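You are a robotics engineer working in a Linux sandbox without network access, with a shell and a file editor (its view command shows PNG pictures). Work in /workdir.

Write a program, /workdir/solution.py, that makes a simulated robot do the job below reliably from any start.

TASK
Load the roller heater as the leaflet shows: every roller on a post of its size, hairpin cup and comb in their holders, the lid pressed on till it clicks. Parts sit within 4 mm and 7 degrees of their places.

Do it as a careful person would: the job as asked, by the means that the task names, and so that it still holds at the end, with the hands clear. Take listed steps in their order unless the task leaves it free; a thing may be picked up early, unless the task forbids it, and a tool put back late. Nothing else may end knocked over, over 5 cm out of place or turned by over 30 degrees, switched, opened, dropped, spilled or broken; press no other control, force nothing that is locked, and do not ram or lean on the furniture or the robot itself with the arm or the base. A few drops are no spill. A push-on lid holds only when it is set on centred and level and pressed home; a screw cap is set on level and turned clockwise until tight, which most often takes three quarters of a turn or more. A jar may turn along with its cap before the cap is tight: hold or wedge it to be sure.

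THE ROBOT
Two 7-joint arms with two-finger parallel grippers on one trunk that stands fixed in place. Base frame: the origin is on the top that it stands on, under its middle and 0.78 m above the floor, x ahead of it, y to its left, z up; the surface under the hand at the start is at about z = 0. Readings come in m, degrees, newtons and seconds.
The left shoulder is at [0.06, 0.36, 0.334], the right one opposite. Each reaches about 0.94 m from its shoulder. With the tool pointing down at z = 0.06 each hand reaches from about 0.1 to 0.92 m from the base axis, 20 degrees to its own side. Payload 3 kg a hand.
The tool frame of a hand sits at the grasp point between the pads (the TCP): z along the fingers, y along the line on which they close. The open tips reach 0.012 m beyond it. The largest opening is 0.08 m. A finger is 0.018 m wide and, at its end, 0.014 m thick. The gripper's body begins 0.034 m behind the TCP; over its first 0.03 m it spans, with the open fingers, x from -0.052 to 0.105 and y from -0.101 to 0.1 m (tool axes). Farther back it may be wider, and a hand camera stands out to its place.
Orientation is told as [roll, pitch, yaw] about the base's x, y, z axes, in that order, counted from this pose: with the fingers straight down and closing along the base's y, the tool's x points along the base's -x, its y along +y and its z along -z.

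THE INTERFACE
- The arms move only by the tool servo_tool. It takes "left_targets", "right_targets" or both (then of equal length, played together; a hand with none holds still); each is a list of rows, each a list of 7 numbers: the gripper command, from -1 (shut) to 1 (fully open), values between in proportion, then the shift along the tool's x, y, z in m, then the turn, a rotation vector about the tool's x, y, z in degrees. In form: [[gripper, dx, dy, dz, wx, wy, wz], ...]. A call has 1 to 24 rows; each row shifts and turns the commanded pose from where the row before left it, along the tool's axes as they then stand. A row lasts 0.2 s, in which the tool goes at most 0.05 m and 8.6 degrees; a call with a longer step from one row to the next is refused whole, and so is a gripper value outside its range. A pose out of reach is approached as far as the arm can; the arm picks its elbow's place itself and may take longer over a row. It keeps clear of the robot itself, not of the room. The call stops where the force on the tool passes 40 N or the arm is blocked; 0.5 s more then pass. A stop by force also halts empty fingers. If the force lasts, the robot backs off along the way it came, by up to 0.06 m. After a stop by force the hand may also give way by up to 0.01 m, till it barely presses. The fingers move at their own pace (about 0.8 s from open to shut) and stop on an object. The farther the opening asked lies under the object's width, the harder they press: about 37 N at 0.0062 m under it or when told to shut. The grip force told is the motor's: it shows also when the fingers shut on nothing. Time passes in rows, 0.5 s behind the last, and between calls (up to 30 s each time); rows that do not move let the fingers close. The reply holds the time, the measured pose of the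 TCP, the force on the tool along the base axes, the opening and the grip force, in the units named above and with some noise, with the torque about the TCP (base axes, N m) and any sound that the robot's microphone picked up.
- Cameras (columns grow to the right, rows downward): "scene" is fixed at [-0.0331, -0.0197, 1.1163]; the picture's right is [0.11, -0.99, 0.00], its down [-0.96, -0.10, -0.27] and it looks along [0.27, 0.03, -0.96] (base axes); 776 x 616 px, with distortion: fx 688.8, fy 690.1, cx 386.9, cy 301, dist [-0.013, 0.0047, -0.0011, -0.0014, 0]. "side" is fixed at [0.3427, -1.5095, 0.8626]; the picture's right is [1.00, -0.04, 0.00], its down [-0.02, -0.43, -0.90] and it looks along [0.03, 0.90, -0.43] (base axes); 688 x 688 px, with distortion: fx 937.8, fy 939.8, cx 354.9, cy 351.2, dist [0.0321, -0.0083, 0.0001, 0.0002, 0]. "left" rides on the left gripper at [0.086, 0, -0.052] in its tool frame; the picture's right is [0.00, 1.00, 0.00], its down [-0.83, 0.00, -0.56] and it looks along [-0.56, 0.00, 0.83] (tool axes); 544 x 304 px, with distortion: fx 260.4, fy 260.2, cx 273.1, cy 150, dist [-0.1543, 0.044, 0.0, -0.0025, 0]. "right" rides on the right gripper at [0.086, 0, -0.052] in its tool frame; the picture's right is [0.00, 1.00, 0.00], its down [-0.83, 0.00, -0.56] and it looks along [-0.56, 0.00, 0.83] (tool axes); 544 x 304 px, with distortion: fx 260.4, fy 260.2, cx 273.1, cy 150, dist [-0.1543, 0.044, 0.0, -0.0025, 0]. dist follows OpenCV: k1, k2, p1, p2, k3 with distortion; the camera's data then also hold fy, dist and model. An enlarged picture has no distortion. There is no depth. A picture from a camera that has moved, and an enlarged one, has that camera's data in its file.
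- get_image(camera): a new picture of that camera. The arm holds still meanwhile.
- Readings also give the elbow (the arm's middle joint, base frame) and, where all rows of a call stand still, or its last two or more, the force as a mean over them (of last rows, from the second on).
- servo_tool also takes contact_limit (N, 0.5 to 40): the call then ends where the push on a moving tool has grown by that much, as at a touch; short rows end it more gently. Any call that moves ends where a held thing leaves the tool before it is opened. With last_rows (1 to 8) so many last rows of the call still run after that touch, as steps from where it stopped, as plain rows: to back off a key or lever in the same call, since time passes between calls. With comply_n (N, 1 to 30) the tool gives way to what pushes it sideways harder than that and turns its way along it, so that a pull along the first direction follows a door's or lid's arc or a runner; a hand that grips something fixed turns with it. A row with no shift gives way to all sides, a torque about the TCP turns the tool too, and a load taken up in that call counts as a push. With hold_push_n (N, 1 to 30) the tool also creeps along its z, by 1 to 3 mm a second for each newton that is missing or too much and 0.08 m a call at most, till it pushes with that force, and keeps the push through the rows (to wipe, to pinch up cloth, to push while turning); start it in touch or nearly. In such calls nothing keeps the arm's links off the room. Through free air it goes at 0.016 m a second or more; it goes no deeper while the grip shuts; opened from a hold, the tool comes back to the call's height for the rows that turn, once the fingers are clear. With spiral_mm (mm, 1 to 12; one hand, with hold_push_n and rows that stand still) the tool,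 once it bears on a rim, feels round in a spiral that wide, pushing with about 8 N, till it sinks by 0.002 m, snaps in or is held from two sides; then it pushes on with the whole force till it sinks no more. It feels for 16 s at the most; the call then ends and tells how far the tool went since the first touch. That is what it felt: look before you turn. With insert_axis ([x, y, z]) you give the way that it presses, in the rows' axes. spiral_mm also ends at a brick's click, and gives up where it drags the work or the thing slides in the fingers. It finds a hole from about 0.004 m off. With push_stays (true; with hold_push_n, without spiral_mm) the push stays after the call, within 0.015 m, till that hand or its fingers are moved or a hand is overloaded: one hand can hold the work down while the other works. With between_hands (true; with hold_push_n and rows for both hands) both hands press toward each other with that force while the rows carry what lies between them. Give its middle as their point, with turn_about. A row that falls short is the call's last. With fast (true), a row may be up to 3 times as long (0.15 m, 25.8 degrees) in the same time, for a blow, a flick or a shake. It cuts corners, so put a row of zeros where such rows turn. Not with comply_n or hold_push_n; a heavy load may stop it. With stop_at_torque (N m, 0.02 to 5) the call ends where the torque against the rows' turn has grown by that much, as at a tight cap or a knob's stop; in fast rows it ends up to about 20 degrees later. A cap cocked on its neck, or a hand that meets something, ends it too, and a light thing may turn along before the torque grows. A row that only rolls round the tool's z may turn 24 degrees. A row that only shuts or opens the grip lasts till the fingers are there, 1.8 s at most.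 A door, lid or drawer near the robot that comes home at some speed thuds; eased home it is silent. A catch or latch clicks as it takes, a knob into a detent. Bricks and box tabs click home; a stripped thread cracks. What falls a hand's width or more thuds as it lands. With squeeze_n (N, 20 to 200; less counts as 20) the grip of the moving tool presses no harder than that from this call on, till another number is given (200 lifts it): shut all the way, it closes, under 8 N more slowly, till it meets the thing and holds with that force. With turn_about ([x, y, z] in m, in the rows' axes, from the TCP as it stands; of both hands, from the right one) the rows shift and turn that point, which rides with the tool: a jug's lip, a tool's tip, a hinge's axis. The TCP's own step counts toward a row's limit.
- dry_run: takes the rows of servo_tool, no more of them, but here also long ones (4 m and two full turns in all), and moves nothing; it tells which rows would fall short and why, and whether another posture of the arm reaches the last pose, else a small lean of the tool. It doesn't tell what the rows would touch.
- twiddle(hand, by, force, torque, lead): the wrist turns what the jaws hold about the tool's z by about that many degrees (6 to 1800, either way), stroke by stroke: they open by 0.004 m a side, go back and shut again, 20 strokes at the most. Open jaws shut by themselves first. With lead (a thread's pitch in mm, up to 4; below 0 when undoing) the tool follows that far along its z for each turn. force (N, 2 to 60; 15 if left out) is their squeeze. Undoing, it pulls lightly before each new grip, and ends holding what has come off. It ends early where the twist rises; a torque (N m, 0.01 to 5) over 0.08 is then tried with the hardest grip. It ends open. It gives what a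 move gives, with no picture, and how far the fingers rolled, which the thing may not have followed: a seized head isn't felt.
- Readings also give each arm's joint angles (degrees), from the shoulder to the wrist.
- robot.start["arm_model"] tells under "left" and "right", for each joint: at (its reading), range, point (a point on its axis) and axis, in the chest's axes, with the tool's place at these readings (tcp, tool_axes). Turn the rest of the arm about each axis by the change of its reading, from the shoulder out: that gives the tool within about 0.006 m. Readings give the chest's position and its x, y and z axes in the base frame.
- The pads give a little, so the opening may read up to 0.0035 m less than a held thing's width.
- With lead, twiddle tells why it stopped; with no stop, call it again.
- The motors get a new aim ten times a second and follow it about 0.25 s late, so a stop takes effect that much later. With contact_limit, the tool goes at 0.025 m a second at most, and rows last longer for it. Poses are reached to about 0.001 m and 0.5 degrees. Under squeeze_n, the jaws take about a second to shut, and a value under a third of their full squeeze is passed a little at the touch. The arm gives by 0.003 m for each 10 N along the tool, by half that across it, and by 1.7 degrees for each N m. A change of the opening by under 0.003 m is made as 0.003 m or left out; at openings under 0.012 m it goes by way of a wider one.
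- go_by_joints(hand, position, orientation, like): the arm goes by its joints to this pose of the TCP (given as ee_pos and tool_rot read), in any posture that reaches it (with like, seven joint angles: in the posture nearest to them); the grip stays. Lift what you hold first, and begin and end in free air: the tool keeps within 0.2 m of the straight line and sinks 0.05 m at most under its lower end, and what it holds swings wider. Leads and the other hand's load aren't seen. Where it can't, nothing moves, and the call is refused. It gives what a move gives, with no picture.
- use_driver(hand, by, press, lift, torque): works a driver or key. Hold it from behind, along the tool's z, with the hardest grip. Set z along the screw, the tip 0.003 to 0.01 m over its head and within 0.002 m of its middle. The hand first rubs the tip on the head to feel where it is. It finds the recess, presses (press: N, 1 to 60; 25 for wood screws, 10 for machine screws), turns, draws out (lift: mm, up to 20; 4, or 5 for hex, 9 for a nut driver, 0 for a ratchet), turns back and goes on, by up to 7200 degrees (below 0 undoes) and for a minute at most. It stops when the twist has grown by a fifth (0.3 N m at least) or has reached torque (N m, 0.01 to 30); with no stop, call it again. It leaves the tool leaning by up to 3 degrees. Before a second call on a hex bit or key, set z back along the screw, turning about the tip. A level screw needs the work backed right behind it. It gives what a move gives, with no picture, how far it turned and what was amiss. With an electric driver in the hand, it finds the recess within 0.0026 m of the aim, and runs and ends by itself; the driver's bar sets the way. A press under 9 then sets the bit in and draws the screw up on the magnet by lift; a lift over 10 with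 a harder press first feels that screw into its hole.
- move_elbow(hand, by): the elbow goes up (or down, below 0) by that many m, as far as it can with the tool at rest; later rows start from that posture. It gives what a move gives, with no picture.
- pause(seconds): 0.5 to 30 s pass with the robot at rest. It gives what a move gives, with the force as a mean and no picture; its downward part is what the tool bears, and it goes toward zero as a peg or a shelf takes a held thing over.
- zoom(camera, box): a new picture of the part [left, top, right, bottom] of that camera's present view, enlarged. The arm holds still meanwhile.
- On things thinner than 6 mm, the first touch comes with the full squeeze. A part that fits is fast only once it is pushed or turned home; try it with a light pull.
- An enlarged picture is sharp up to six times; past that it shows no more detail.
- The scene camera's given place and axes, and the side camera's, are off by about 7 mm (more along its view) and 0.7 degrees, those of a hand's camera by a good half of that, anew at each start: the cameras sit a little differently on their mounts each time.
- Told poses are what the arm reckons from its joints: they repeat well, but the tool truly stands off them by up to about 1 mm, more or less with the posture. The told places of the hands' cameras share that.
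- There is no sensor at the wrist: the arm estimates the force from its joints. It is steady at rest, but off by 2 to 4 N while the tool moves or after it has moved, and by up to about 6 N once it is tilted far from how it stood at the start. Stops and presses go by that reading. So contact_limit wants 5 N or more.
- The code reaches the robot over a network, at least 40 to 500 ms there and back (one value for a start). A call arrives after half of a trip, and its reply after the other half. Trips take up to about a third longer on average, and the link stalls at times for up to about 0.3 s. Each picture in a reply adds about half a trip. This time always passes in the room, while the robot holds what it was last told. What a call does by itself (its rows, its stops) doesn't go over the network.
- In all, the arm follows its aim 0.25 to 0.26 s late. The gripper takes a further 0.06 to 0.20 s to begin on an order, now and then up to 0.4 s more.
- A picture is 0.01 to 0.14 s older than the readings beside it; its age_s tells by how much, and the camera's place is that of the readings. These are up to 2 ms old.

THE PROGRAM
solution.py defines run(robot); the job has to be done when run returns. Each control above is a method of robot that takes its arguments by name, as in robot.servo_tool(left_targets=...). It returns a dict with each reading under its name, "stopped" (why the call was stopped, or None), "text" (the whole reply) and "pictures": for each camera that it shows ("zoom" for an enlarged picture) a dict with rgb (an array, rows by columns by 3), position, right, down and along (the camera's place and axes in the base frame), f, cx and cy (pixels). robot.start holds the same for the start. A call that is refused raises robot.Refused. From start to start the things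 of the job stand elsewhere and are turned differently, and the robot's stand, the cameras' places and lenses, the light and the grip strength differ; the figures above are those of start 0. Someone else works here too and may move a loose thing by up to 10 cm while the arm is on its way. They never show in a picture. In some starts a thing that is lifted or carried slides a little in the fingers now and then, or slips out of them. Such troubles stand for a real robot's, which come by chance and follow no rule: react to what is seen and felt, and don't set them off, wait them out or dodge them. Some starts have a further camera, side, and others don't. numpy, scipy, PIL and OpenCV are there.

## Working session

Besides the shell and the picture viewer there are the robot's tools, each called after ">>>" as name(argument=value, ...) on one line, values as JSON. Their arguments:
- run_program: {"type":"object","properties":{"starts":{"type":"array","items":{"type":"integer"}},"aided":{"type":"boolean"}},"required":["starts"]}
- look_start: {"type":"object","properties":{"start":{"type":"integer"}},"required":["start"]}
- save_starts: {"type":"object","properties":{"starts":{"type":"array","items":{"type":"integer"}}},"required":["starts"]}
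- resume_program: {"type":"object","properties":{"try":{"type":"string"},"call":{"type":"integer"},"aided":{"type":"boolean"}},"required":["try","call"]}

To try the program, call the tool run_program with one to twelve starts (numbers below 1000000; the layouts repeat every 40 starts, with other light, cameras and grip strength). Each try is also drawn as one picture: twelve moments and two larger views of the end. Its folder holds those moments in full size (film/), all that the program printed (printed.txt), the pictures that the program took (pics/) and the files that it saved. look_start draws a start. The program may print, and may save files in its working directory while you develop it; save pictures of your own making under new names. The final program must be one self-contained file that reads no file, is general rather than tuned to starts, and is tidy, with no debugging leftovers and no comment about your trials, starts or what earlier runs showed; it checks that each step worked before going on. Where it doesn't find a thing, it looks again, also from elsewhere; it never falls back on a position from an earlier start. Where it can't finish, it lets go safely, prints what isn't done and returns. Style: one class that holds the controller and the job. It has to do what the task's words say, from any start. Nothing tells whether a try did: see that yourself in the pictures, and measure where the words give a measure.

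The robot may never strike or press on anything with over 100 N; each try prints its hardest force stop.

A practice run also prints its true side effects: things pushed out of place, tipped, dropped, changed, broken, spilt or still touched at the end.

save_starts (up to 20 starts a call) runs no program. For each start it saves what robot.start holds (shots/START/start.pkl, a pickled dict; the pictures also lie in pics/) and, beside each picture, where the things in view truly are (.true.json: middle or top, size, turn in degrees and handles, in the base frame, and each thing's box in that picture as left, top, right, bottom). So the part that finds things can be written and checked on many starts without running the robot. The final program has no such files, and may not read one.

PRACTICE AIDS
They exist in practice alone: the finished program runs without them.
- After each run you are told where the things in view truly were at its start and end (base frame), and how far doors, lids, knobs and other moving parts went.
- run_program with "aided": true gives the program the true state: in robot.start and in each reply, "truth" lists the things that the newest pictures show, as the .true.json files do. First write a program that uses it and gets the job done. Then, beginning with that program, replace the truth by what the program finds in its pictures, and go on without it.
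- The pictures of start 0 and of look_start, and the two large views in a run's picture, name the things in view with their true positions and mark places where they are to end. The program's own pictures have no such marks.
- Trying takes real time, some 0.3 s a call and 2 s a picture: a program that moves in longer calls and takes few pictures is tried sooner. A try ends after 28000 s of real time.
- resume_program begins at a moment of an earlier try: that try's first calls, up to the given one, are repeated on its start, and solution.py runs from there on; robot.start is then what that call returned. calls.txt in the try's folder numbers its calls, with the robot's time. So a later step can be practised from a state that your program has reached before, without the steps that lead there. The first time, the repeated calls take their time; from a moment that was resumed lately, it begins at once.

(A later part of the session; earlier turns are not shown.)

```bash
cd /workdir && cat src/b_vision.py src/c_motion.py
```

```text
# ---------------------------------------------------------------- what things look like

# Each colour has a mix of red, green and blue in which it stands out, a range of hues and a least saturation.
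COLOURS = {
    "pink": ((0.5, -1, 0.5), (25, 50), 0.33),
    "purple": ((0.3, -1, 0.7), (54, 92), 0.33),
    "teal": ((-1, 0.6, 0.4), (160, 192), 0.45),
    "rose": ((0.75, -1, 0.25), (0, 36), 0.2),
    "trim": ((0.5, -0.9, 0.15), (0, 36), 0.2),
    "red": ((1, -0.7, -0.3), (-25, 25), 0.3),
    "brown": ((2, -2.35, 0.25), (-46, -5), 0.22),
    "green": ((-1, 0.6, 0.4), (130, 230), 0.05),
    "white": ((0.15, 0.15, 0.15), (-90, 270), 0.0),
}
MOUNT_SPREAD = np.repeat([[0.004, 0.008], [0.008, 0.013]], 3, axis=1)
# How far a thing may differ from where it is expected, along and about the three axes (m and radians).
LEVEL = np.array([0.02, 0.02, 1e-4, 1e-4, 1e-4, 0.1])
ON_GROUND = np.array([0.01, 0.01, 0.001, 1e-4, 1e-4, 0.1])
ROLLED = np.array([0.01, 0.01, 0.003, 0.05, 0.05, 0.2])
ROCKING = np.array([0.01, 0.01, 0.005, 0.015, 0.04, 0.1])
LEANING = np.array([0.01, 0.01, 0.005, 0.15, 0.15, 0.2])
IN_SLOT = np.array([3e-4, 0.005, 3e-4, 0.003, 1e-4, 0.003])
ASKEW = np.array([0.004, 0.005, 0.003, 0.04, 0.01, 0.04])
IN_FINGERS = np.array([0.004, 5e-4, 0.004, 0.005, 0.1, 0.005])
FOUND, SEEN = 0.6, 0.4
STILL_SEATED = {"cup": 0.36, "comb": 0.36}
HEATER, PAD = SimpleNamespace(kind="heater"), SimpleNamespace(kind="mat")
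# Distance, spin and lean of the views of the heater that fit a hand camera's mount.
SIDES = ((0.32, 0, 0), (0.24, 70, -15), (0.3, 180, 15), (0.22, -70, 15), (0.26, 180, -20))
SOLID, BAND, FACE = (0, 0, 0), (0.35, 2, 2), (2, 2, 0.25)


def prism(colour, at, half, corner, low, high, limits=SOLID, hole=False, footless=False):
    """An upright piece with rounded corners.

    Its side, bottom and top show the colour when they face the eye by more than their limits."""
    half = np.broadcast_to(half, 2)
    count = 4 * int(np.clip(corner / 0.002, 1, 6))
    angles = (np.arange(count) + 0.5) * 2 * np.pi / count
    normals = np.column_stack([np.cos(angles), np.sin(angles)])
    rim = np.sign(normals) * (half - corner) + corner * normals
    for normal in np.array([[1, 0], [0, 1], [-1, 0], [0, -1]]):
        length = np.abs(normal[::-1]) @ half - corner
        steps = np.linspace(-length, length, int(np.ceil(np.sqrt(length / 0.0005))) + 2)[1:-1]
        rim = np.vstack([rim, normal * half + steps[:, None] * normal[::-1]])
        normals = np.vstack([normals, np.tile(normal, (len(steps), 1))])
    rim, normals = (np.pad(flat, ((0, 0), (0, 1))) for flat in (rim + at[:2], -normals if hole else normals))
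    return SimpleNamespace(colour=colour, middle=np.array([*at[:2], high]), rim=rim, normals=normals, low=low, high=high,
                           limits=limits, footless=footless, tall=high - low > 0.03)


def roller_look(colour, disc, barrel):
    return [prism(colour, (0, 0), disc, disc, 0.0313, 0.0313, FACE),
            prism(colour, (0, 0), barrel, barrel, -0.025, 0.0255, BAND)]


LOOKS = {
    "large": roller_look("pink", 0.0137, 0.0188),
    "medium": roller_look("purple", 0.0109, 0.0148),
    "small": roller_look("teal", 0.0083, 0.0112),
    "cup": [prism("rose", (0, 0), 0.0224, 0.0224, -0.021, 0.0228)],
    "comb": [prism("brown", (0, 0), (0.0023, 0.0597), 0.001, -0.005, 0.019, (0.1, 0, 0), footless=True)],
    "lid": [prism("rose", (0, 0), (0.007, 0.0305), 0.005, 0.038, 0.057),
            prism("rose", (0, 0), (0.0825, 0.131), 0.008, -0.0415, 0.0355)],
    "heater": [prism("red", (-0.086, -0.107), 0.0059, 0.0059, 0.0344, 0.0344, FACE),
               prism("white", (0, 0), BASE[:2], 0.015, 0.008, 0.0315),
               prism("trim", SEATS["comb"][0], (0.0063, 0.064), 0.001, 0.0345, SLOT_TOP),
               prism("trim", SEATS["cup"][0], 0.0273, 0.0273, 0.0415, RING_TOP),
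               prism("trim", SEATS["cup"][0], 0.0242, 0.0242, 0.0415, 0.0517, hole=True)],
    "mat": [prism("green", (0, 0), MAT - 0.004, 0.001, 0, 0, FACE)],
}


def contour(kind, frames, eye):
    """Where the colours of a thing end as seen from the eye: points, outward directions, which of them show, pieces."""
    eye = apply(back(frames[..., :3, :3]), eye - frames[..., :3, 3])[..., None, :]
    edges = []
    for index, piece in enumerate(LOOKS[kind]):
        for height, cap, limit in ((piece.low, -Z, piece.limits[1]), (piece.high, Z, piece.limits[2]))[piece.footless:]:
            points = piece.rim + height * Z
            sight = unit(eye - points)
            side = dot(sight, piece.normals) > piece.limits[0]
            edges.append((points, np.cross(Z, piece.normals), np.where(side[..., None], cap, piece.normals),
                          side != (sight @ cap > limit), index))
        if piece.tall:
            ray, inward = (piece.rim - eye) * [1, 1, 0], piece.middle - eye
            bearing = np.cross(inward, ray)[..., 2] / (dot(inward, ray) + 1e-12)
            ends = np.repeat(np.stack([bearing.argmin(-1), bearing.argmax(-1)], -1), 5, -1)
            points = piece.rim[ends] + np.tile(np.linspace(piece.low, piece.high, 7)[1:-1], 2)[:, None] * Z
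            beside = (dot(ray, piece.normals) < 0).any(-1, keepdims=True) & (np.abs(unit(eye - points)[..., 2]) < 0.92)
            edges.append((points, Z, piece.rim[ends] - piece.middle * [1, 1, 0], beside, index))
    points, tangents, outward = (np.concatenate([np.broadcast_to(edge[k], edge[3].shape + (3,)) for edge in edges], -2)
                                 for k in range(3))
    across = unit(np.cross(tangents, eye - points))
    across *= np.sign(dot(across, outward))[..., None]
    return (place_points(frames, points), across @ back(frames[..., :3, :3]), np.concatenate([e[3] for e in edges], -1),
            np.concatenate([np.full(edge[3].shape[-1], edge[4]) for edge in edges]))


def strength(rgb, kind, pieces):
    """How strongly colours show those of a thing's pieces. The comb's is cut off, so that lighter wood drops out."""
    mixed = dot(rgb, np.array([COLOURS[piece.colour][0] for piece in LOOKS[kind]])[pieces])
    return np.maximum(mixed - np.maximum(rgb.mean(-1) - 75, 0) / 2, 0) if kind == "comb" else mixed


def has_colour(rgb, colour, share=1.0):
    _, (first, last), least = COLOURS[colour]
    red, green, blue = np.moveaxis(np.log(rgb + 6), -1, 0)
    hue = np.degrees(np.arctan2(blue - green, red - green))
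    return ((hue - first) % 360 <= last - first) & (np.hypot(red - green, blue - green) >= share * least)


def tint(rgb, colour):
    return rgb @ COLOURS[colour][0] / (rgb.mean(-1) + 15)


def pixels(view, points):
    """Where points lie in a picture."""
    local = (points - view.frame[:3, 3]) @ view.frame[:3, :3]
    x, y = (local[..., k] / np.maximum(local[..., 2], 1e-3) for k in (0, 1))
    k1, k2, p1, p2, k3 = view.dist
    r2 = np.minimum(x * x + y * y, 3)
    gain = 1 + r2 * (k1 + r2 * (k2 + r2 * k3))
    x, y = np.clip(x, -3, 3), np.clip(y, -3, 3)
    bent = [x * gain + 2 * p1 * x * y + p2 * (r2 + 2 * x * x), y * gain + p1 * (r2 + 2 * y * y) + 2 * p2 * x * y]
    return np.stack(bent, -1) * view.focus + view.centre


def colours_at(view, points):
    """The picture's colours at points, and whether these lie inside it."""
    spots = pixels(view, points).astype(np.float32)
    rgb = cv2.remap(view.rgb, spots.reshape(len(spots), -1, 2), None, cv2.INTER_LINEAR, borderMode=cv2.BORDER_REPLICATE)
    inside = ((spots > 1) & (spots < np.array(view.rgb.shape[1::-1]) - 2)).all(-1)
    return rgb.reshape(points.shape) / view.white, inside


def hidden(eye, points, balls):
    """Which points lie behind one of the spheres."""
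    rays, centres = points - eye, balls[:, :3] - eye
    depth = unit(rays) @ centres.T
    return ((dot(centres, centres) - depth ** 2 < balls[:, 3] ** 2) & (depth > balls[:, 3] + 0.01)
            & (depth < norm(rays, axis=1)[:, None])).any(1)


def edge_marks(view, kind, frames, offset):
    """For each contour point of a thing at these frames: how well the picture bears it out, and the colour within."""
    points, across, shown, pieces = contour(kind, frames, view.frame[:3, 3])
    offset = np.maximum(offset, 1.2 * norm(points - view.frame[:3, 3], axis=-1, keepdims=True) / view.focus[0])
    (inner, inside), (outer, _) = (colours_at(view, points + sign * offset * across) for sign in (-1, 1))
    contrast = (strength(inner, kind, pieces) - strength(outer, kind, pieces)) / ((inner + outer).mean(-1) / 2 + 15)
    return SimpleNamespace(points=points, shown=shown, inside=inside, pieces=pieces, inner=inner,
                           marks=np.clip(contrast / 0.08 - 0.5, 0, 1))


def edge_matches(view, kind, frame, reach, balls):
    """Contour points of a thing, each with the plane through the eye in which the picture shows that edge."""
    eye, step = view.frame[:3, 3], 0.00035
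    points, across, shown, pieces = contour(kind, frame, eye)
    offsets = step * np.arange(-int(reach / step) - 6, int(reach / step) + 7)
    rgb, inside = colours_at(view, points[:, None] + offsets[:, None] * across[:, None])
    blur = max(2.0, 0.7 * norm(frame[:3, 3] - eye) / view.focus[0] / step)
    drop = -2.5 * blur * gaussian_filter1d(strength(rgb, kind, pieces[:, None]), blur, order=1, mode="nearest")
    contrast = drop / (gaussian_filter1d(rgb.mean(-1), 2 * blur, mode="nearest") + 15)
    peaks = (drop > np.roll(drop, 1, 1)) & (drop >= np.roll(drop, -1, 1)) & (np.abs(offsets) <= reach) & inside
    merit = peaks * (contrast > 0.06) * np.minimum(contrast, 0.3) * (1 - 0.6 * np.abs(offsets) / reach)
    good = np.flatnonzero(shown & (merit.max(1) > 0) & ~hidden(eye, points, balls))
    k = merit[good].argmax(1)
    before, at, after = (drop[good, k + i] for i in (-1, 0, 1))
    found = offsets[k] + step * (after - before) / (2 * (2 * at - before - after))
    ray = unit(points[good] + found[:, None] * across[good] - eye)
    return points[good], unit(across[good] - ray * dot(ray, across[good])[:, None]), pieces[good]


def rests(kind, leaning):
    """The ways in which a thing may stand, lie or lean: frames over a ground spot, and the height of its colour there."""
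    first = LOOKS[kind][0].middle
    if kind == "heater":
        return [([spun(angle) @ pose(first * [-1, -1, 0]) for angle in range(0, 360, 3)], first[2])]
    radius, _, height = HALF[kind]
    if leaning:
        middles = [(tilt, height * np.cos(tilt) + radius * np.sin(tilt)) for tilt in np.radians([25, 45, 65])]
        return [([spun(angle) @ pose(middle * Z, turn(Y, tilt)) for angle in range(0, 360, 15)], middle)
                for tilt, middle in middles]
    ways = [([spun(angle) @ pose(height * Z) for angle in (range(0, 180, 3) if kind in FLAT else [0])], height + first[2])]
    if kind in ROUND:
        ways.append(([spun(angle) @ pose(radius * Z) @ spun(90, Y) for angle in range(0, 180, 10)], 2 * radius))
    return ways


def likely_frames(view, kind, ground, count, leaning=False):
    """The frames over a grid of ground spots at which a picture most likely shows a thing of this kind."""
    piece, found = LOOKS[kind][0], []
    window = int(np.clip(np.ptp(piece.rim[:, 0]) / 0.003, 1, 15)) | 1
    for frames, height in rests(kind, leaning):
        rgb, inside = colours_at(view, ground + height * Z)
        mask = (has_colour(rgb, piece.colour) & inside).astype(float)
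        near, far = uniform_filter(mask, window), uniform_filter(mask, 3 * window + 4)
        seeds = ground[near > 0.35][np.argsort((far - near)[near > 0.35])[:min(1500, 24000 // len(frames))]]
        if not len(seeds):
            continue
        scores = []
        for frame in frames:
            placed = np.tile(frame, (len(seeds), 1, 1))
            placed[:, :3, 3] += seeds
            edge = edge_marks(view, kind, placed, 0.005 if kind in ("lid", "heater") else 0.0025)
            scores.append((edge.marks * edge.shown * edge.inside).sum(1) / np.maximum(edge.shown.sum(1), 1))
        best, turns = np.max(scores, 0), np.argmax(scores, 0)
        for _ in range(count):
            i = best.argmax()
            if best[i] > 0.25:
                found.append(moved(frames[turns[i]], seeds[i]))
                best[norm(seeds - seeds[i], axis=1) < 0.012] = 0
    return found


def nudge(change):
    return pose(change[:3], Rotation.from_rotvec(change[3:]).as_matrix())


class RollerLoader:
    """Finds the heater and its parts, plans clear arm motions and loads the parts one by one."""

    def __init__(self, robot):
        self.robot = robot
        self.state = dict(robot.start)
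        self.arms = {hand: make_arm(robot.start, hand) for hand in HANDS}
        self.feet = [block(np.eye(4), arm.points[0], 0.077, 0.077, 0.12, True) for arm in self.arms.values()]
        self.feet.append(block(np.eye(4), (0, 0), 0.055, 0.055, 0.12, True))
        self.opening = {hand: 0.08 for hand in HANDS}
        self.aim = {hand: self.tool(hand) for hand in HANDS}
        self.load = {hand: None for hand in HANDS}
        self.mounts = {camera: np.eye(4) for camera in ("scene", *HANDS)}
        self.whites = {camera: np.ones(3) for camera in self.mounts}
        self.heater = None
        self.mat = None
        self.things = []
        self.prepared = False
        self.written_off = 0
        self.setbacks = 0
        self.attempt = None
        self.failures = []
        self.clicked = False
        self.random = np.random.default_rng(0)

    # ------------------------------------------------------------ readings and plain moves

    def joints(self, hand):
        return np.radians(self.state[hand + "_joint angles"])

    def tool(self, hand):
        rot = Rotation.from_euler("xyz", self.state[hand + "_tool_rot"], degrees=True).as_matrix()
        return pose(self.state[hand + "_ee_pos"], rot) @ DOWN

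    def width(self, hand):
        return self.state[hand + "_gripper_width"]

    def call(self, control, **arguments):
        try:
            reply = getattr(self.robot, control)(**arguments)
        except self.robot.Refused as refusal:
            raise Setback(f"{control} was refused: {refusal}") from None
        self.state.update(reply)
        self.clicked |= any("heard" in line and ("snap" in line or "click" in line)
                            for line in reply["text"].splitlines())
        return reply

    def rows(self, hand, goal, step):
        """Rows that take the tool straight to the goal."""
        grip = float(np.clip(self.opening[hand] / 0.04 - 1, -1, 1))
        distance, angle = apart(self.aim[hand], goal)
        aims = [between(self.aim[hand], goal, part) for part in np.linspace(0, 1, int(max(distance / step, angle / 6)) + 2)]
        changes = [inv(a) @ b for a, b in zip(aims, aims[1:])]
        return [[grip, *change[:3, 3].tolist(), *np.degrees(rotvec(change[:3, :3])).tolist()] for change in changes]

    def note_aim(self, hand, aim, play):
        """Keeps track of the commanded pose after a move, and checks that the load is still held."""
        distance, angle = apart(self.tool(hand), aim)
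        self.aim[hand] = aim if distance < play and angle < 2.5 else self.tool(hand)
        self.check_load(hand)

    def servo(self, hand, goal, step=0.025, **options):
        """Moves the tool straight to the goal; tells why it stopped, or None."""
        begin, rows, stopped = self.aim[hand], self.rows(hand, goal, step), None
        while rows and not stopped:
            stopped = self.call("servo_tool", **{hand + "_targets": rows[:24]}, **options)["stopped"]
            rows = rows[24:]
        if stopped:
            way, gone = (end[:3, 3] - begin[:3, 3] for end in (goal, self.tool(hand)))
            goal = between(begin, goal, np.clip(way @ gone / (way @ way + 1e-12), 0, 1))
        self.note_aim(hand, goal, 0.002 if stopped else 0.004)
        return stopped

    def move(self, hand, goal, step=0.025, **options):
        """A straight move that has to arrive."""
        stopped = self.servo(hand, goal, step, **options)
        distance, angle = apart(self.tool(hand), goal)
        if stopped or distance > 0.004 or angle > 2.5:
            raise Setback(f"the {hand} hand ended {distance * 1000:.0f} mm from its goal ({stopped})")

    def grip(self, hand, opening, **options):
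        if abs(opening - self.opening[hand]) > 1e-4:
            self.opening[hand] = opening
            self.servo(hand, self.aim[hand], **options)

    def reachable(self, hand, goal):
        return "fall short" not in self.call("dry_run", **{hand + "_targets": self.rows(hand, goal, 0.04)})["text"]

    # ------------------------------------------------------------ clearance

    def height_at(self, spots):
        """The height of the table, the mat or the heater under the spots."""
        heights = np.zeros(spots.shape[:-1])
        for frame, half, _ in [(self.mat, np.r_[MAT, 0], False), *heater_solids(self.heater)[:2]]:
            over = (np.abs((spots - frame[:3, 3]) @ frame[:3, :2]) < half[:2]).all(-1)
            heights = np.where(over, frame[2, 3] + half[2], heights)
        return heights

    def surroundings(self):
        """The leaflet that leans back behind the mat, and the iron and the open case beside it."""
        sheet = self.mat @ pose([0.185, 0, -MAT_TOP]) @ spun(15, Y) @ pose([0.05, 0, 0.13])
        return [(sheet, np.array([0.05, 0.5, 0.145]), False), block(self.mat, (0.11, -0.6), 0.15, 0.135, 0.08),
                block(self.mat, (0.13, -0.6), 0.13, 0.1, 0.155), block(self.mat, (0.1, -0.8), 0.25, 0.18, 0.2),
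                block(self.mat, (0.3, -0.9), 0.1, 0.28, 0.46), block(self.mat, (0.65, 0), 0.2, 2.0, 1.5)]

    def solids(self, without=()):
        """Everything that stands in the room, but for the given things and what the hands hold."""
        if self.heater is None:
            return [block(np.eye(4), (1.15, 0), 1.0, 2.0, 0.3)]
        beside = any(self.height_at(thing.frame[:3, 3]) == 0 for thing in without)
        without = [*without, *(load.thing for load in self.load.values() if load)]
        solids = heater_solids(self.heater)
        for thing in self.things:
            if not any(thing is other for other in without):
                solids += thing_solids(thing.kind, thing.frame)
        # What a thing is taken from is sunk a little, so that the fingers may come close to it.
        solids += [(pose([0, 0, -1.008]), np.array([3.0, 3.0, 1.0]), False),
                   (moved(self.mat, ((MAT_RIM if beside else -0.008) - 0.05) * Z), np.r_[MAT, 0.05], False)]
        return solids + self.surroundings()

    def body(self, hand, q, opening, load=None):
        """Spheres over the arm, the hand and its load: centres, radii and the links they ride on."""
        arm = self.arms[hand]
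        frames = link_frames(arm, q)
        balls = hand_spheres(opening)
        riders = np.full(len(balls), 7)
        if load:
            extra = placed_spheres(load.thing.kind, load.grip)
            balls = np.vstack([balls, extra])
            riders = np.r_[riders, np.full(len(extra), 8)]
        links = frames[..., arm.link, :, :]
        centres = np.concatenate([apply(links[..., :3, :3], arm.centres) + links[..., :3, 3],
                                  place_points(frames[..., 7, :, :] @ arm.tool, balls[:, :3])], -2)
        return centres, np.r_[arm.radii, balls[:, 3]], np.r_[arm.link, riders]

    def guarded(self, centres, radii):
        """Below zero where the robot would refuse to bring a hand so near to its own feet."""
        room = gap(centres, radii, self.feet) - 0.031
        return np.where(room > 0, 1.0, room)

    def clearance(self, hand, q, solids, load=None, opening=None, mates=None, bare=False):
        """For each posture of the other arm and each of this one, the least gap to the room and to the robot.

        With bare, the hand's own gap to the room is left to the caller."""
        other = OTHER[hand]
        centres, radii, link = self.body(hand, q, self.opening[hand] if opening is None else opening, load)
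        outer, end, upper = link >= 3, link >= 6, (link == 1) | (link == 2)
        exposed = outer & (link < 7) if bare else outer
        own = norm(centres[:, end, None] - centres[:, None, upper], axis=-1) - radii[end, None] - radii[upper]
        least = np.min([gap(centres[:, exposed], radii[exposed], solids), own.min((1, 2)) - 0.01,
                        self.guarded(centres[:, link == 7], radii[link == 7]),
                        sphere_gap(centres[:, outer], radii[outer], MAST[:, :3], MAST[:, 3] + 0.01),
                        sphere_gap(centres[:, end], radii[end], centres[0, link == 0], radii[link == 0] + 0.005)], 0)
        gaps = []
        for mate in [self.joints(other)] if mates is None else mates:
            others, sizes, links = self.body(other, mate, 0.04)
            sizes = sizes + np.select([links == 0, links < 7], [0.01, 0.025], -0.005)
            gaps.append(np.minimum(least, sphere_gap(centres[:, outer], radii[outer], others, sizes)))
        return np.array(gaps)

    def hand_gap(self, tools, opening, solids):
        balls = hand_spheres(opening)
        centres, radii = place_points(tools, balls[:, :3]), balls[:, 3]
        return np.min([gap(centres, radii, solids), sphere_gap(centres, radii, MAST[:, :3], MAST[:, 3]),
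                       self.guarded(centres, radii)], 0)

    def approach(self, hand, goal, above, solids, mates, limit=np.inf):
        """The best posture from which the tool goes straight from above to the goal, with one for the other arm."""
        arm, best = self.arms[hand], None
        q = postures(arm, goal) if limit > 0.5 else np.empty((0, 7))
        q = q[effort(arm, q) < limit]
        if not len(q):
            return None
        q = q[np.argsort(effort(arm, q))[:30]]
        strain, room = effort(arm, q), self.clearance(hand, q, solids, None, 0.04, mates, True).max(0)
        cost = strain + 50 * np.maximum(0, 0.03 - room)
        for i in [i for i in np.argsort(cost) if room[i] > 0][:9:2]:
            path = follow(arm, q[i], above) if cost[i] < limit else None
            if path is None:
                continue
            rooms = self.clearance(hand, path, solids, None, 0.04, mates, True).min(1)
            costs = strain[i] + 50 * np.maximum(0, 0.03 - rooms) + 0.3 * (np.arange(len(mates)) > 0)
            k = np.where(rooms > 0, costs, np.inf).argmin()
            if rooms[k] > 0 and costs[k] < limit:
                best = SimpleNamespace(hand=hand, goal=goal, above=above, q=path[-1], low=q[i], mate=mates[k],
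                                       cost=costs[k], room=rooms[k])
                limit = best.cost - 0.3
        return best

    # ------------------------------------------------------------ moves through free air

    def route(self, hand, goal, margin):
        """Postures by which the arm gets to the goal posture and keeps a margin to everything, or None."""
        arm, load, solids = self.arms[hand], self.load[hand], self.solids()
        ends = np.array([self.joints(hand), goal])
        slack = self.clearance(hand, ends, solids, load)[0] - 0.002
        if slack[1] < -0.008:
            return None
        level = load and load.thing.kind in ("cup", "lid")
        play = min(0.02, limit_room(arm, ends[0]) - 0.01)

        def tilt(q):
            return np.degrees(np.arccos(np.clip((tool_pose(arm, q) @ load.grip)[:, 2, 2], -1, 1)))

        def clear(q):
            need = np.minimum(margin, (slack + 2 * margin * cdist(q, ends)).min(1))
            free = (self.clearance(hand, q, solids, load)[0] >= need) & (limit_room(arm, q) > play)
            return free & (tilt(q) < tilt(ends).max() + 18) if level else free

        def passable(a, b):
            return clear(np.linspace(a, b, int(np.abs(b - a).max() / 0.04) + 2)).all()

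        if passable(*ends):
            return [goal]
        stops = [READY]
        for q, shift in product([*ends, ends.mean(0)], (0.04, 0.08, 0.14)):
            tool = tool_pose(arm, q)
            paths = (follow(arm, q, aim) for aim in (moved(tool, shift * Z), tool @ pose(-shift * Z)))
            stops += [path[-1] for path in paths if path is not None]
        mixes = self.random.dirichlet(np.full(len(stops), 0.15), 150) @ np.array(stops)
        stops = np.vstack([stops, mixes + self.random.normal(0, 1, (150, 7)) * np.linspace(0, 0.5, 150)[:, None]])
        stops = np.vstack([ends, stops[clear(stops)]])
        lengths, checked = cdist(stops, stops) + 0.4, set()
        for _ in range(600):
            before = dijkstra(lengths, indices=1, return_predecessors=True)[1]
            path = [0]
            while before[path[-1]] >= 0:
                path.append(before[path[-1]])
            if len(path) == 1:
                break
            for a, b in sorted(set(zip(path, path[1:])) - checked, key=min):
                if not passable(stops[a], stops[b]):
                    lengths[a, b] = lengths[b, a] = np.inf
                    break
                checked.add((a, b))
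            else:
                return list(stops[path[1:]])
        return None

    def swing_to(self, hand, end):
        """Goes straight by the joints to a posture; tells whether the robot took that on."""
        trace = tool_pose(self.arms[hand], np.linspace(self.joints(hand), end, 15))
        aim, trace = trace[-1], trace[:, :3, 3]
        bulge = norm(trace - np.linspace(trace[0], trace[-1], 15), axis=1).max()
        if bulge > 0.17 or trace[:, 2].min() < min(trace[0, 2], trace[-1, 2]) - 0.04:
            return False
        angles = Rotation.from_matrix((aim @ DOWN)[:3, :3]).as_euler("xyz", degrees=True)
        try:
            stopped = self.call("go_by_joints", hand=hand, position=aim[:3, 3].tolist(), orientation=angles.tolist(),
                                like=np.degrees(end).tolist())["stopped"]
        except Setback:
            return False
        self.note_aim(hand, aim, 0 if stopped else 0.01)
        if stopped or apart(self.tool(hand), aim)[0] > 0.01:
            raise Setback(f"the {hand} arm was stopped on its way ({stopped})")
        return True

    def leg(self, hand, begin, end):
        """One leg of a route. If the robot declines it, it is halved, and once it is short, steered by the tool."""
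        if self.swing_to(hand, end):
            return
        if np.abs(end - begin).max() > 0.25:
            self.leg(hand, begin, (begin + end) / 2)
            self.leg(hand, (begin + end) / 2, end)
        else:
            self.move(hand, tool_pose(self.arms[hand], end))

    def travel(self, hand, goal):
        if np.abs(goal - self.joints(hand)).max() <= 0.03:
            return
        stops = self.route(hand, goal, 0.02) or self.route(hand, goal, 0.006)
        if not stops:
            raise Setback(f"no clear way for the {hand} arm")
        for stop in stops:
            self.leg(hand, self.joints(hand), stop)

    def arrange(self, hand, goal, mate):
        """Brings the other arm to the posture mate and then this one to its goal."""
        other = OTHER[hand]
        if np.abs(mate - self.joints(other)).max() > 0.03:
            beside = norm((self.tool(hand)[:3, 3] - self.arms[other].points[0])[:2]) < 0.3
            if beside or self.clearance(other, np.linspace(self.joints(other), mate, 20), []).min() < 0.01:
                self.travel(hand, READY)
            self.travel(other, mate)
        self.travel(hand, goal)

    def begin(self, plan):
        """Takes the arms to where a plan starts."""
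        self.attempt = plan
        self.arrange(plan.hand, plan.q, plan.mate)

    def check_load(self, hand):
        load = self.load[hand]
        lost = f"({hand} hand): the held thing left" in (self.state.get("stopped") or "")
        if load and (lost or self.width(hand) < 0.5 * load.width):
            self.load[hand] = None
            raise Setback(f"the {load.thing.kind} part slipped out of the {hand} hand")
```

```bash
cd /workdir && cat src/d_plan.py src/f_job.py
```

```text
    # ------------------------------------------------------------ planning grasps and placings

    def best_way(self, hands, tools, costs, opening, solids, heights, least_gap):
        """The best way to bring a hand straight down to one of the tool poses, or None.

        The costs are given per pose, or per pose and hand. Ways like those that have failed are put last."""
        tools, best, bar = np.array(tools), None, np.inf
        room = np.min([self.hand_gap(moved(tools, lift * Z), opening, solids) for lift in (0, 0.01, 0.025, 0.05)], 0)
        costs = costs.reshape(len(tools), -1) + np.outer(tightness(room), np.ones(len(hands)))
        ranks = np.where(room[:, None] > least_gap, costs, np.inf)
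        for failure in self.failures:
            unlike = ((((tools - failure.goal)[:, :3]) / [0.8, 0.8, 0.8, 0.05]) ** 2).sum((1, 2))
            ranks += np.outer(4 * np.exp(-unlike), [hand == failure.hand for hand in hands])
        order = [divmod(k, len(hands)) for k in np.argsort(ranks, None, "stable") if ranks.flat[k] < np.inf]
        for i, h in order[:500]:
            for lower, height in enumerate(heights):
                above, rank = moved(tools[i], height * Z), ranks[i, h] + 0.5 * lower
                mates = [self.joints(OTHER[hands[h]]), *PARKS] if self.load[hands[h]] else PARKS
                plan = self.approach(hands[h], tools[i], above, solids, mates, bar - rank)
                if plan:
                    best, bar = plan, plan.cost + rank - 0.2
                    best.index, best.gap, best.cost = i, room[i], plan.cost + costs[i, h]
                    break
        return best

    def pick(self, thing, grasps, without=()):
        """The best way to take the thing with one of the grasps, or None."""
        if not grasps:
            return None
        frames, costs = (np.array(column) for column in zip(*grasps))
        tools, opening = thing.frame @ frames, span(thing.kind, frames[0]) + 0.016
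        tips = place_points(tools, [(0.009 * x, (opening / 2 + 0.014) * y, 0.012) for x, y in product((-1, 1), repeat=2)])
        fit = ((tips[..., 2] - self.height_at(tips)).min(1) > 0.002) & (np.abs(tools[:, 2, 1]) < 0.25)
        frames, solids = frames[fit], self.solids([thing, *without])
        plan = self.best_way(HANDS, tools[fit], costs[fit], opening, solids, (0.11, 0.075, 0.05), 0.002) if fit.any() else None
        if plan:
            plan.thing, plan.grasp, plan.opening, plan.clear_of = thing, frames[plan.index], opening, None
        return plan

    def seat_frame(self, kind, index):
        return self.heater @ pose(np.add(SEATS[kind][index], HALF[kind][2] * Z))

    def free_seats(self, kind):
        taken = {thing.seat for thing in self.things if thing.kind == kind}
        return [index for index in range(len(SEATS[kind])) if index not in taken]

    def seat_choices(self, kind, grip):
        """Free seats, turns and heights of release for a held thing, with the tool's poses and their costs."""
        spins = (0, 180) if kind in FLAT else range(0, 360, 15)
        lean = np.degrees(np.arccos(np.clip(-grip[2, 2], -1, 1)))
        choices = list(product(self.free_seats(kind), spins, RELEASE.get(kind, (0, 0.012)))) if lean < 52 else []
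        tools = [moved(self.seat_frame(kind, seat), lift * Z) @ spun(spin) @ inv(grip) for seat, spin, lift in choices]
        return choices, np.array(tools), np.array([0.5 * seat + 250 * lift + lean / 12 for seat, _, lift in choices])

    def seating(self, hand):
        """The best way to bring what the hand holds to a free seat, or None."""
        thing, grip = self.load[hand].thing, self.load[hand].grip
        choices, tools, costs = self.seat_choices(thing.kind, grip)
        height = CARRY_HEIGHT - MAT_TOP - SEATS[thing.kind][0][2]
        opening = self.load[hand].breadth + 0.006
        plan = choices and self.best_way([hand], tools, costs, opening, self.solids(), (height,), 0.001)
        if plan:
            plan.seat, plan.spin, plan.lift = choices[plan.index]
        return plan

    def rated_grasps(self, thing):
        """Grasps with each hand's cost of what follows: going to the seat, passing the thing on, or setting it down."""
        kind, solids, extras, rated = thing.kind, self.solids([thing]), {}, []
        if kind == "cup" and abs(thing.frame[2, 2]) < 0.7:
            return [(grasp, cost + (PASSING_COST if can_stand(kind, grasp) else PASSING_COST + DETOUR_COST))
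                    for grasp, cost in grasps_on(kind, thing.frame)]
        for grasp, cost in grasps_on(kind, thing.frame):
            grip = settled(kind, inv(grasp))
            key = tuple(np.round(grip[:3, 2:], 3).ravel())
            if key not in extras:
                _, tools, costs = self.seat_choices(kind, grip)
                room = self.hand_gap(tools, span(kind, grasp) + 0.006, solids) if len(tools) else costs
                indirect = min([*(PASSING_COST + extra for _, extra in takeovers(kind, inv(grip))),
                                np.inf if kind == "comb" else DETOUR_COST])
                costs = np.where(room > 0.003, costs + tightness(room), np.inf)
                order = [i for i in np.argsort(costs) if costs[i] < indirect]
                extras[key] = np.array([next((costs[i] for i in order if kind not in FLAT or len(postures(arm, tools[i]))),
                                             indirect) for arm in self.arms.values()])
            if extras[key].min() < np.inf:
                rated.append((grasp, cost + extras[key]))
        return rated

    def choose(self, things):
        """A way to take one of the things, or else to take away something that is in the way."""
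        choices = [(thing, self.rated_grasps(thing)) for thing in things]
        choices += [(thing, lengthwise_grasps(thing.kind, thing.frame)) for thing in things]
        best = None
        for thing, grasps in choices:
            plan = self.pick(thing, grasps)
            if plan and plan.cost < EASY:
                return plan
            best = plan if plan and (not best or plan.cost < best.cost) else best
        for (thing, grasps), other in product(choices, self.things):
            near = apart(thing.frame, other.frame)[0] < 0.1 + HALF[other.kind][0]
            if near and other.seat is None and other is not thing and other.kind != "comb":
                extra = PASSING_COST if other.kind == "lid" else DETOUR_COST
                wanted = self.pick(thing, grasps, [other])
                if wanted and (not best or wanted.cost + extra < best.cost):
                    plan = self.pick(other, grasps_on(other.kind, other.frame))
                    if plan:
                        best, plan.clear_of, plan.cost = plan, wanted, wanted.cost + extra
        if not best:
            raise Setback(f"no way to take the {things[0].kind} part")
        return best

    def meeting(self, giver):
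        """The best postures of both arms for passing the load to the other hand, or None."""
        taker, solids = OTHER[giver], self.solids()
        grasp = inv(self.load[giver].grip)
        tops = sorted(takeovers(self.load[giver].thing.kind, grasp), key=lambda top: top[1])[:8]
        choices, best = [], None
        for top, extra in tops * (240 // max(len(tops), 1)):
            # The two tools form a V, which is headed, tilted and placed at random.
            up = -unit(grasp[:3, 2] + top[:3, 2] - 0.05 * grasp[:3, 0])
            side = unit(np.cross(up, grasp[:3, 2] - top[:3, 2]))
            vee = pose(np.zeros(3), np.column_stack([np.cross(side, up), side, up]))
            x, y, z, heading, tilt, roll = self.random.uniform([-0.07, -0.15, 0.18, 0, -30, -15],
                                                               [0.02, 0.15, 0.26, 360, 30, 15])
            frame = pose([self.mat[0, 3] + x, y, z]) @ spun(heading) @ spun(tilt, Y) @ spun(roll, X) @ inv(vee)
            if self.hand_gap(frame @ np.array([grasp, top]), 0.05, solids).min() > 0.02:
                strains = [effort(self.arms[hand], postures(self.arms[hand], frame @ tool)).min(initial=99)
                           for hand, tool in ((giver, grasp), (taker, top))]
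                choices.append((sum(strains) + extra, extra, frame, top))
        for bound, extra, frame, top in sorted(choices, key=lambda choice: choice[0])[:100]:
            if bound > (best.cost - 0.3 if best else 99):
                break
            offer = self.approach(giver, frame @ grasp, frame @ grasp @ pose(-0.07 * Z), solids, [PARK])
            take = offer and self.approach(taker, frame @ top, frame @ top @ pose(-0.07 * Z), solids, [offer.low])
            if take and (not best or offer.cost + take.cost + extra < best.cost):
                ways_out = [self.clearance(a.hand, np.linspace(a.q, PARK, 30), solids, None, 0.05, [b.low]).min()
                            for a, b in ((offer, take), (take, offer))]
                if min(ways_out) > 0.01:
                    best = SimpleNamespace(offer=offer, take=take, top=top, cost=offer.cost + take.cost + extra)
        return best

    def resting(self, hand, lying):
        """The best way to stand or lay the load on a free part of the mat, or None."""
        load, solids = self.load[hand], self.solids()
        kind, old = load.thing.kind, load.thing.frame
        up = -unit(load.grip[2, :3] * [1, 1, 0])
        rest = np.array([Z, np.cross(up, Z), up]) if lying else turn(Z, np.arctan2(old[1, 0], old[0, 0]))
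        height = HALF[kind][0 if lying else 2]
        spots = np.array([pose(spot, rest) for spot in place_points(self.mat, list(product(
            np.linspace(-0.105, 0.09, 14), np.linspace(-0.39, 0.39, 40), [height])))])
        balls = thing_spheres(kind)
        centres = place_points(spots, balls[:, :3])
        room = gap(centres, balls[:, 3], [solid for solid in solids if solid[0][2, 3] > 0])
        room = np.minimum(room, gap(centres, balls[:, 3], self.feet) - 0.05)
        room[(np.abs(place_points(inv(self.mat), centres)[..., :2]) > MAT).any((1, 2))] = 0
        if load.clear_of:
            wanted = hand_spheres(load.clear_of.opening)
            for tool in (load.clear_of.goal, moved(load.clear_of.goal, 0.04 * Z)):
                room = np.minimum(room, sphere_gap(centres, balls[:, 3], place_points(tool, wanted[:, :3]), wanted[:, 3]))
        costs = 4 * norm(spots[:, :3, 3] - old[:3, 3], axis=1) - 60 * np.minimum(room, 0.02 if kind == "lid" else 0.08)
        best = [i for i in np.argsort(costs) if room[i] > 0.008][:60]
        if not best:
            return None
        spins = [0] if kind == "lid" else range(0, 360, 30)
        frames = np.array([pose(spots[i, :3, 3]) @ spun(spin) @ pose((0, 0, 0), spots[i, :3, :3])
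                           for i in best for spin in spins])
        costs = np.repeat(costs[best], len(spins))
        if lying:
            again = pose(-0.019 * Z) @ from_above(kind, frames[0])
            if kind == "cup":
                again = min((choice for choice in grasps_on(kind, frames[0]) if can_stand(kind, choice[0])),
                            key=lambda choice: choice[1] - choice[0][2, 3])[0]
                costs += [min(effort(arm, postures(arm, tool)).min(initial=9) for arm in self.arms.values())
                          for tool in frames @ again]
            costs += tightness(self.hand_gap(frames @ again, 2 * height + 0.016, solids))
        heights = (0.03,) if kind == "lid" else (0.08, 0.05)
        return self.best_way([hand], frames @ inv(load.grip), costs, min(0.08, load.breadth + 0.012), solids, heights, 0.002)

    # ------------------------------------------------------------ handling

    def close_on(self, hand, thing, grasp, opening):
        """Shuts the fingers and checks that they hold the thing."""
        self.grip(hand, 0, squeeze_n=SQUEEZE.get(thing.kind, 40))
        short = span(thing.kind, grasp) - self.width(hand)
        if not -0.0025 < short < 0.0035:
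            self.grip(hand, opening)
            raise Setback(f"the {hand} hand did not get hold of the {thing.kind} part")
        self.load[hand] = SimpleNamespace(thing=thing, grip=settled(thing.kind, inv(self.tool(hand)) @ thing.frame),
                                          width=self.width(hand), breadth=self.width(hand) + 2 * max(short, 0),
                                          clear_of=None, passed=False, taking=self.attempt)

    def release(self, hand, room):
        """Opens the fingers by that much and goes up."""
        load, self.load[hand] = self.load[hand], None
        load.thing.frame = self.tool(hand) @ load.grip
        self.grip(hand, min(0.08, load.breadth + room))
        self.servo(hand, moved(self.tool(hand), 0.05 * Z))

    def take(self, plan):
        """Looks at the thing from close by, grips it and lifts it."""
        hand, thing = plan.hand, plan.thing
        self.clicked = False
        self.grip(hand, plan.opening)
        self.begin(plan)
        views = [self.look(hand)]
        self.sight(thing, views, required=False)
        if not self.reachable(hand, thing.frame @ plan.grasp):
            raise Setback(f"the {hand} hand does not reach the {thing.kind} part")
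        self.move(hand, moved(thing.frame @ plan.grasp, 0.04 * Z), contact_limit=15)
        self.sight(thing, views + [self.look(hand)])
        goal = thing.frame @ plan.grasp
        if self.hand_gap(goal, plan.opening, self.solids([thing])) < 0:
            raise Setback(f"no room for the fingers at the {thing.kind} part")
        self.move(hand, moved(goal, 0.025 * Z), contact_limit=15)
        if self.servo(hand, goal, step=0.009, contact_limit=10):
            if apart(self.tool(hand), goal)[0] > 0.004:
                raise Setback(f"the {hand} hand met something on its way to the {thing.kind} part")
            self.move(hand, moved(self.tool(hand), 0.001 * Z))
        self.close_on(hand, thing, plan.grasp, plan.opening)
        self.load[hand].clear_of = plan.clear_of
        height = 0.03 if thing.kind == "lid" and plan.clear_of else plan.above[2, 3] - plan.goal[2, 3]
        self.move(hand, moved(goal, height * Z))

    def hand_over(self, meeting):
        """Passes the load to the other hand, which takes it by its top."""
        giver, taker = meeting.offer.hand, meeting.take.hand
        load = self.load[giver]
        opening = span(load.thing.kind, meeting.top) + 0.016
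        self.arrange(giver, meeting.offer.low, PARK)
        self.grip(taker, opening)
        self.travel(taker, meeting.take.q)
        try:
            self.sight_load(giver, [self.look(taker), self.look(giver)])
            load.thing.frame = self.tool(giver) @ load.grip
            goal = load.thing.frame @ meeting.top
            self.move(taker, goal @ pose(-0.03 * Z))
            self.check_load(giver)
            self.move(taker, goal, contact_limit=10)
            self.close_on(taker, load.thing, meeting.top, opening)
        except Setback:
            self.servo(taker, meeting.take.above)
            raise
        self.load[giver], self.load[taker].passed = None, True
        self.grip(giver, load.breadth + 0.016)
        self.move(giver, meeting.offer.above)
        self.servo(taker, goal @ pose(-0.03 * Z))
        self.travel(giver, PARK)

    def set_down(self, hand):
        thing, grip = self.load[hand].thing, self.load[hand].grip
        kind = thing.kind
        plan = can_stand(kind, inv(grip)) and self.resting(hand, lying=False)
        plan = plan or kind in ROUND and abs(grip[2, 2]) < 0.85 and self.resting(hand, lying=True)
        if not plan:
            raise Setback(f"no free place for the {kind} part")
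        self.begin(plan)
        self.move(hand, moved(plan.goal, 0.015 * Z), contact_limit=15)
        self.servo(hand, moved(plan.goal, -0.004 * Z), step=0.005, contact_limit=6)
        self.release(hand, 0.012)
        thing.frame = plan.goal @ grip

    def lower(self, hand, goal, lift):
        """Lowers the load to that lift over the goal and tells whether it got there; if it caught, it is raised again."""
        kind = self.load[hand].thing.kind
        entry, inside = ENTRY.get(kind, (0.044, 0.02))
        self.servo(hand, moved(goal, (entry + 0.008) * Z), contact_limit=7)
        self.clicked = False
        self.servo(hand, moved(goal, (lift or -0.004) * Z), step=0.005, contact_limit=7)
        height = self.tool(hand)[2, 3] - goal[2, 3]
        if height < inside and (kind != "lid" or self.press_home(hand)):
            return True
        self.servo(hand, moved(self.tool(hand), max(entry + 0.008 - height, 0.004) * Z))
        return False

    def thread(self, hand, goal, lift):
        """Dips one corner of the comb into the slot, slides it to the slot's end and lowers the rest there.

        Tells whether it went in; if it caught, it is raised again."""
        grip = self.load[hand].grip
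        end = np.sign(place_points(inv(grip), [-0.01 * X])[0, 1])
        corner = grip @ pose(HALF["comb"] * [0, end, -1])
        slot = goal @ corner
        dip = slot @ pose([0, -0.007 * end, 0.007]) @ spun(-6 * end, X) @ inv(corner)
        self.move(hand, moved(dip, 0.02 * Z), contact_limit=15)
        self.servo(hand, dip, step=0.002, contact_limit=6)
        if self.tool(hand)[2, 3] - dip[2, 3] < 0.005:
            self.servo(hand, moved(self.aim[hand], 0.015 * end * slot[:3, 1]), step=0.0007, contact_limit=5)
            level = pose((self.aim[hand] @ corner)[:3, 3], slot[:3, :3]) @ inv(corner)
            if not self.servo(hand, level, step=0.0015, contact_limit=7):
                self.servo(hand, moved(level, (goal[2, 3] + lift - level[2, 3]) * Z), step=0.003, contact_limit=7)
                return True
        self.move(hand, moved(self.tool(hand), 0.02 * Z))
        return False

    def seat(self, plan):
        """Brings the load into its seat and lets it go."""
        hand, load = plan.hand, self.load[plan.hand]
        kind = load.thing.kind
        self.begin(plan)
        view = self.look(hand)
        self.sight_heater([view])
        self.sight_load(hand, [view])
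        goal = self.seat_frame(kind, plan.seat) @ spun(plan.spin) @ inv(load.grip)
        self.move(hand, moved(goal, (self.tool(hand)[2, 3] - goal[2, 3]) * Z))
        insert, shifts = (self.thread, SIDESTEPS) if kind == "comb" else (self.lower, PLAY.get(kind, 0.003) * FEELING)
        if not any(insert(hand, moved(goal, self.heater[:3, :2] @ shift), plan.lift) for shift in shifts):
            raise Setback(f"the {kind} part does not go into its seat")
        load.thing.seat = plan.seat
        self.release(hand, 0.006)
        load.thing.frame = self.seat_frame(kind, plan.seat)
        if kind == "comb" and self.check_comb(load.thing):
            raise Setback("one end of the comb has stayed up")

    def press_home(self, hand):
        """Presses the lid down, harder and harder; tells whether it has clicked."""
        for force in (12, 18, 24, 30, 30):
            if not self.clicked:
                self.call("servo_tool", **{hand + "_targets": self.rows(hand, self.aim[hand], 1) * 7}, hold_push_n=force)
                self.aim[hand] = self.tool(hand)
        if not self.clicked:
            self.servo(hand, moved(self.tool(hand), -0.014 * Z), step=0.001)
        return self.clicked

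    def deliver(self, hand):
        """Takes the next step with what the hand holds."""
        load = self.load[hand]
        plan = not load.clear_of and self.seating(hand)
        easy = plan and plan.cost < EASY
        meeting = not (easy or load.clear_of or load.passed) and self.meeting(hand)
        if meeting:
            self.hand_over(meeting)
        elif plan and (plan.cost < EASY + DETOUR_COST or load.thing.kind in FLAT):
            self.seat(plan)
        else:
            self.failures += [load.taking] if load.taking else []
            self.set_down(hand)

    def recover(self, setback):
        """Notes what has failed and lifts a hand that is down among the things."""
        print(f"Setback: {setback}")
        self.setbacks += 1
        self.failures += [self.attempt] if self.attempt else []
        for hand in HANDS:
            tool, load = self.tool(hand), self.load[hand]
            lowest = (tool @ load.grip)[2, 3] - HALF[load.thing.kind][2] if load else tool[2, 3] - 0.02
            if lowest < CARRY_HEIGHT - 0.005:
                with suppress(Setback):
                    self.servo(hand, moved(tool, (CARRY_HEIGHT - lowest) * Z))

    def park(self, posture=PARK):
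        for hand in sorted(HANDS, key=lambda hand: self.tool(hand)[2, 3]):
            self.travel(hand, posture)

    # ------------------------------------------------------------ the job

    def step(self):
        """Does the next step of the job; tells whether there was one."""
        self.attempt = None
        if not self.prepared:
            self.prepare()
        for hand in HANDS:
            if self.load[hand]:
                self.deliver(hand)
                return True
        self.park()
        views = self.tiles()
        self.survey(views)
        kind = next((thing.kind for kind in SEATS for thing in self.things if thing.kind == kind and thing.seat is None), None)
        if kind is None or not self.free_seats("lid"):
            return False
        loose = [thing for thing in self.things if thing.kind == kind and thing.seat is None]
        standing = [thing for thing in loose if thing.frame[2, 2] > 0.7]
        if not standing:
            loose = [loose[self.setbacks % len(loose)]]
            self.inspect(loose[0])
        if kind == "comb" and self.setbacks:
            self.check_comb(loose[0], views)
        self.take(self.choose(standing or loose))
        return True

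    def let_go(self):
        """Sets down whatever a hand still holds and takes both hands away."""
        for hand in HANDS:
            try:
                if self.load[hand]:
                    self.set_down(hand)
                self.travel(hand, PARK)
            except Setback as setback:
                print(f"Setback: {setback}")

    def run(self):
        for hand in HANDS:
            self.servo(hand, moved(self.tool(hand), [-0.08, 0, 0.1]), 0.045)
        seated = 0
        while self.setbacks < 8 and self.state["time_s"] < TIME_LIMIT:
            try:
                if not self.step():
                    break
            except Setback as setback:
                self.recover(setback)
            if sum(thing.seat is not None for thing in self.things) > seated:
                seated, self.setbacks, self.failures = seated + 1, 0, []
        self.let_go()
        undone = [f"{kind} ({len(self.free_seats(kind))})" for kind in SEATS if self.free_seats(kind)]
        print("Not loaded: " + ", ".join(undone) if undone else "The heater is loaded and its lid has clicked.")


def run(robot):
    RollerLoader(robot).run()
```

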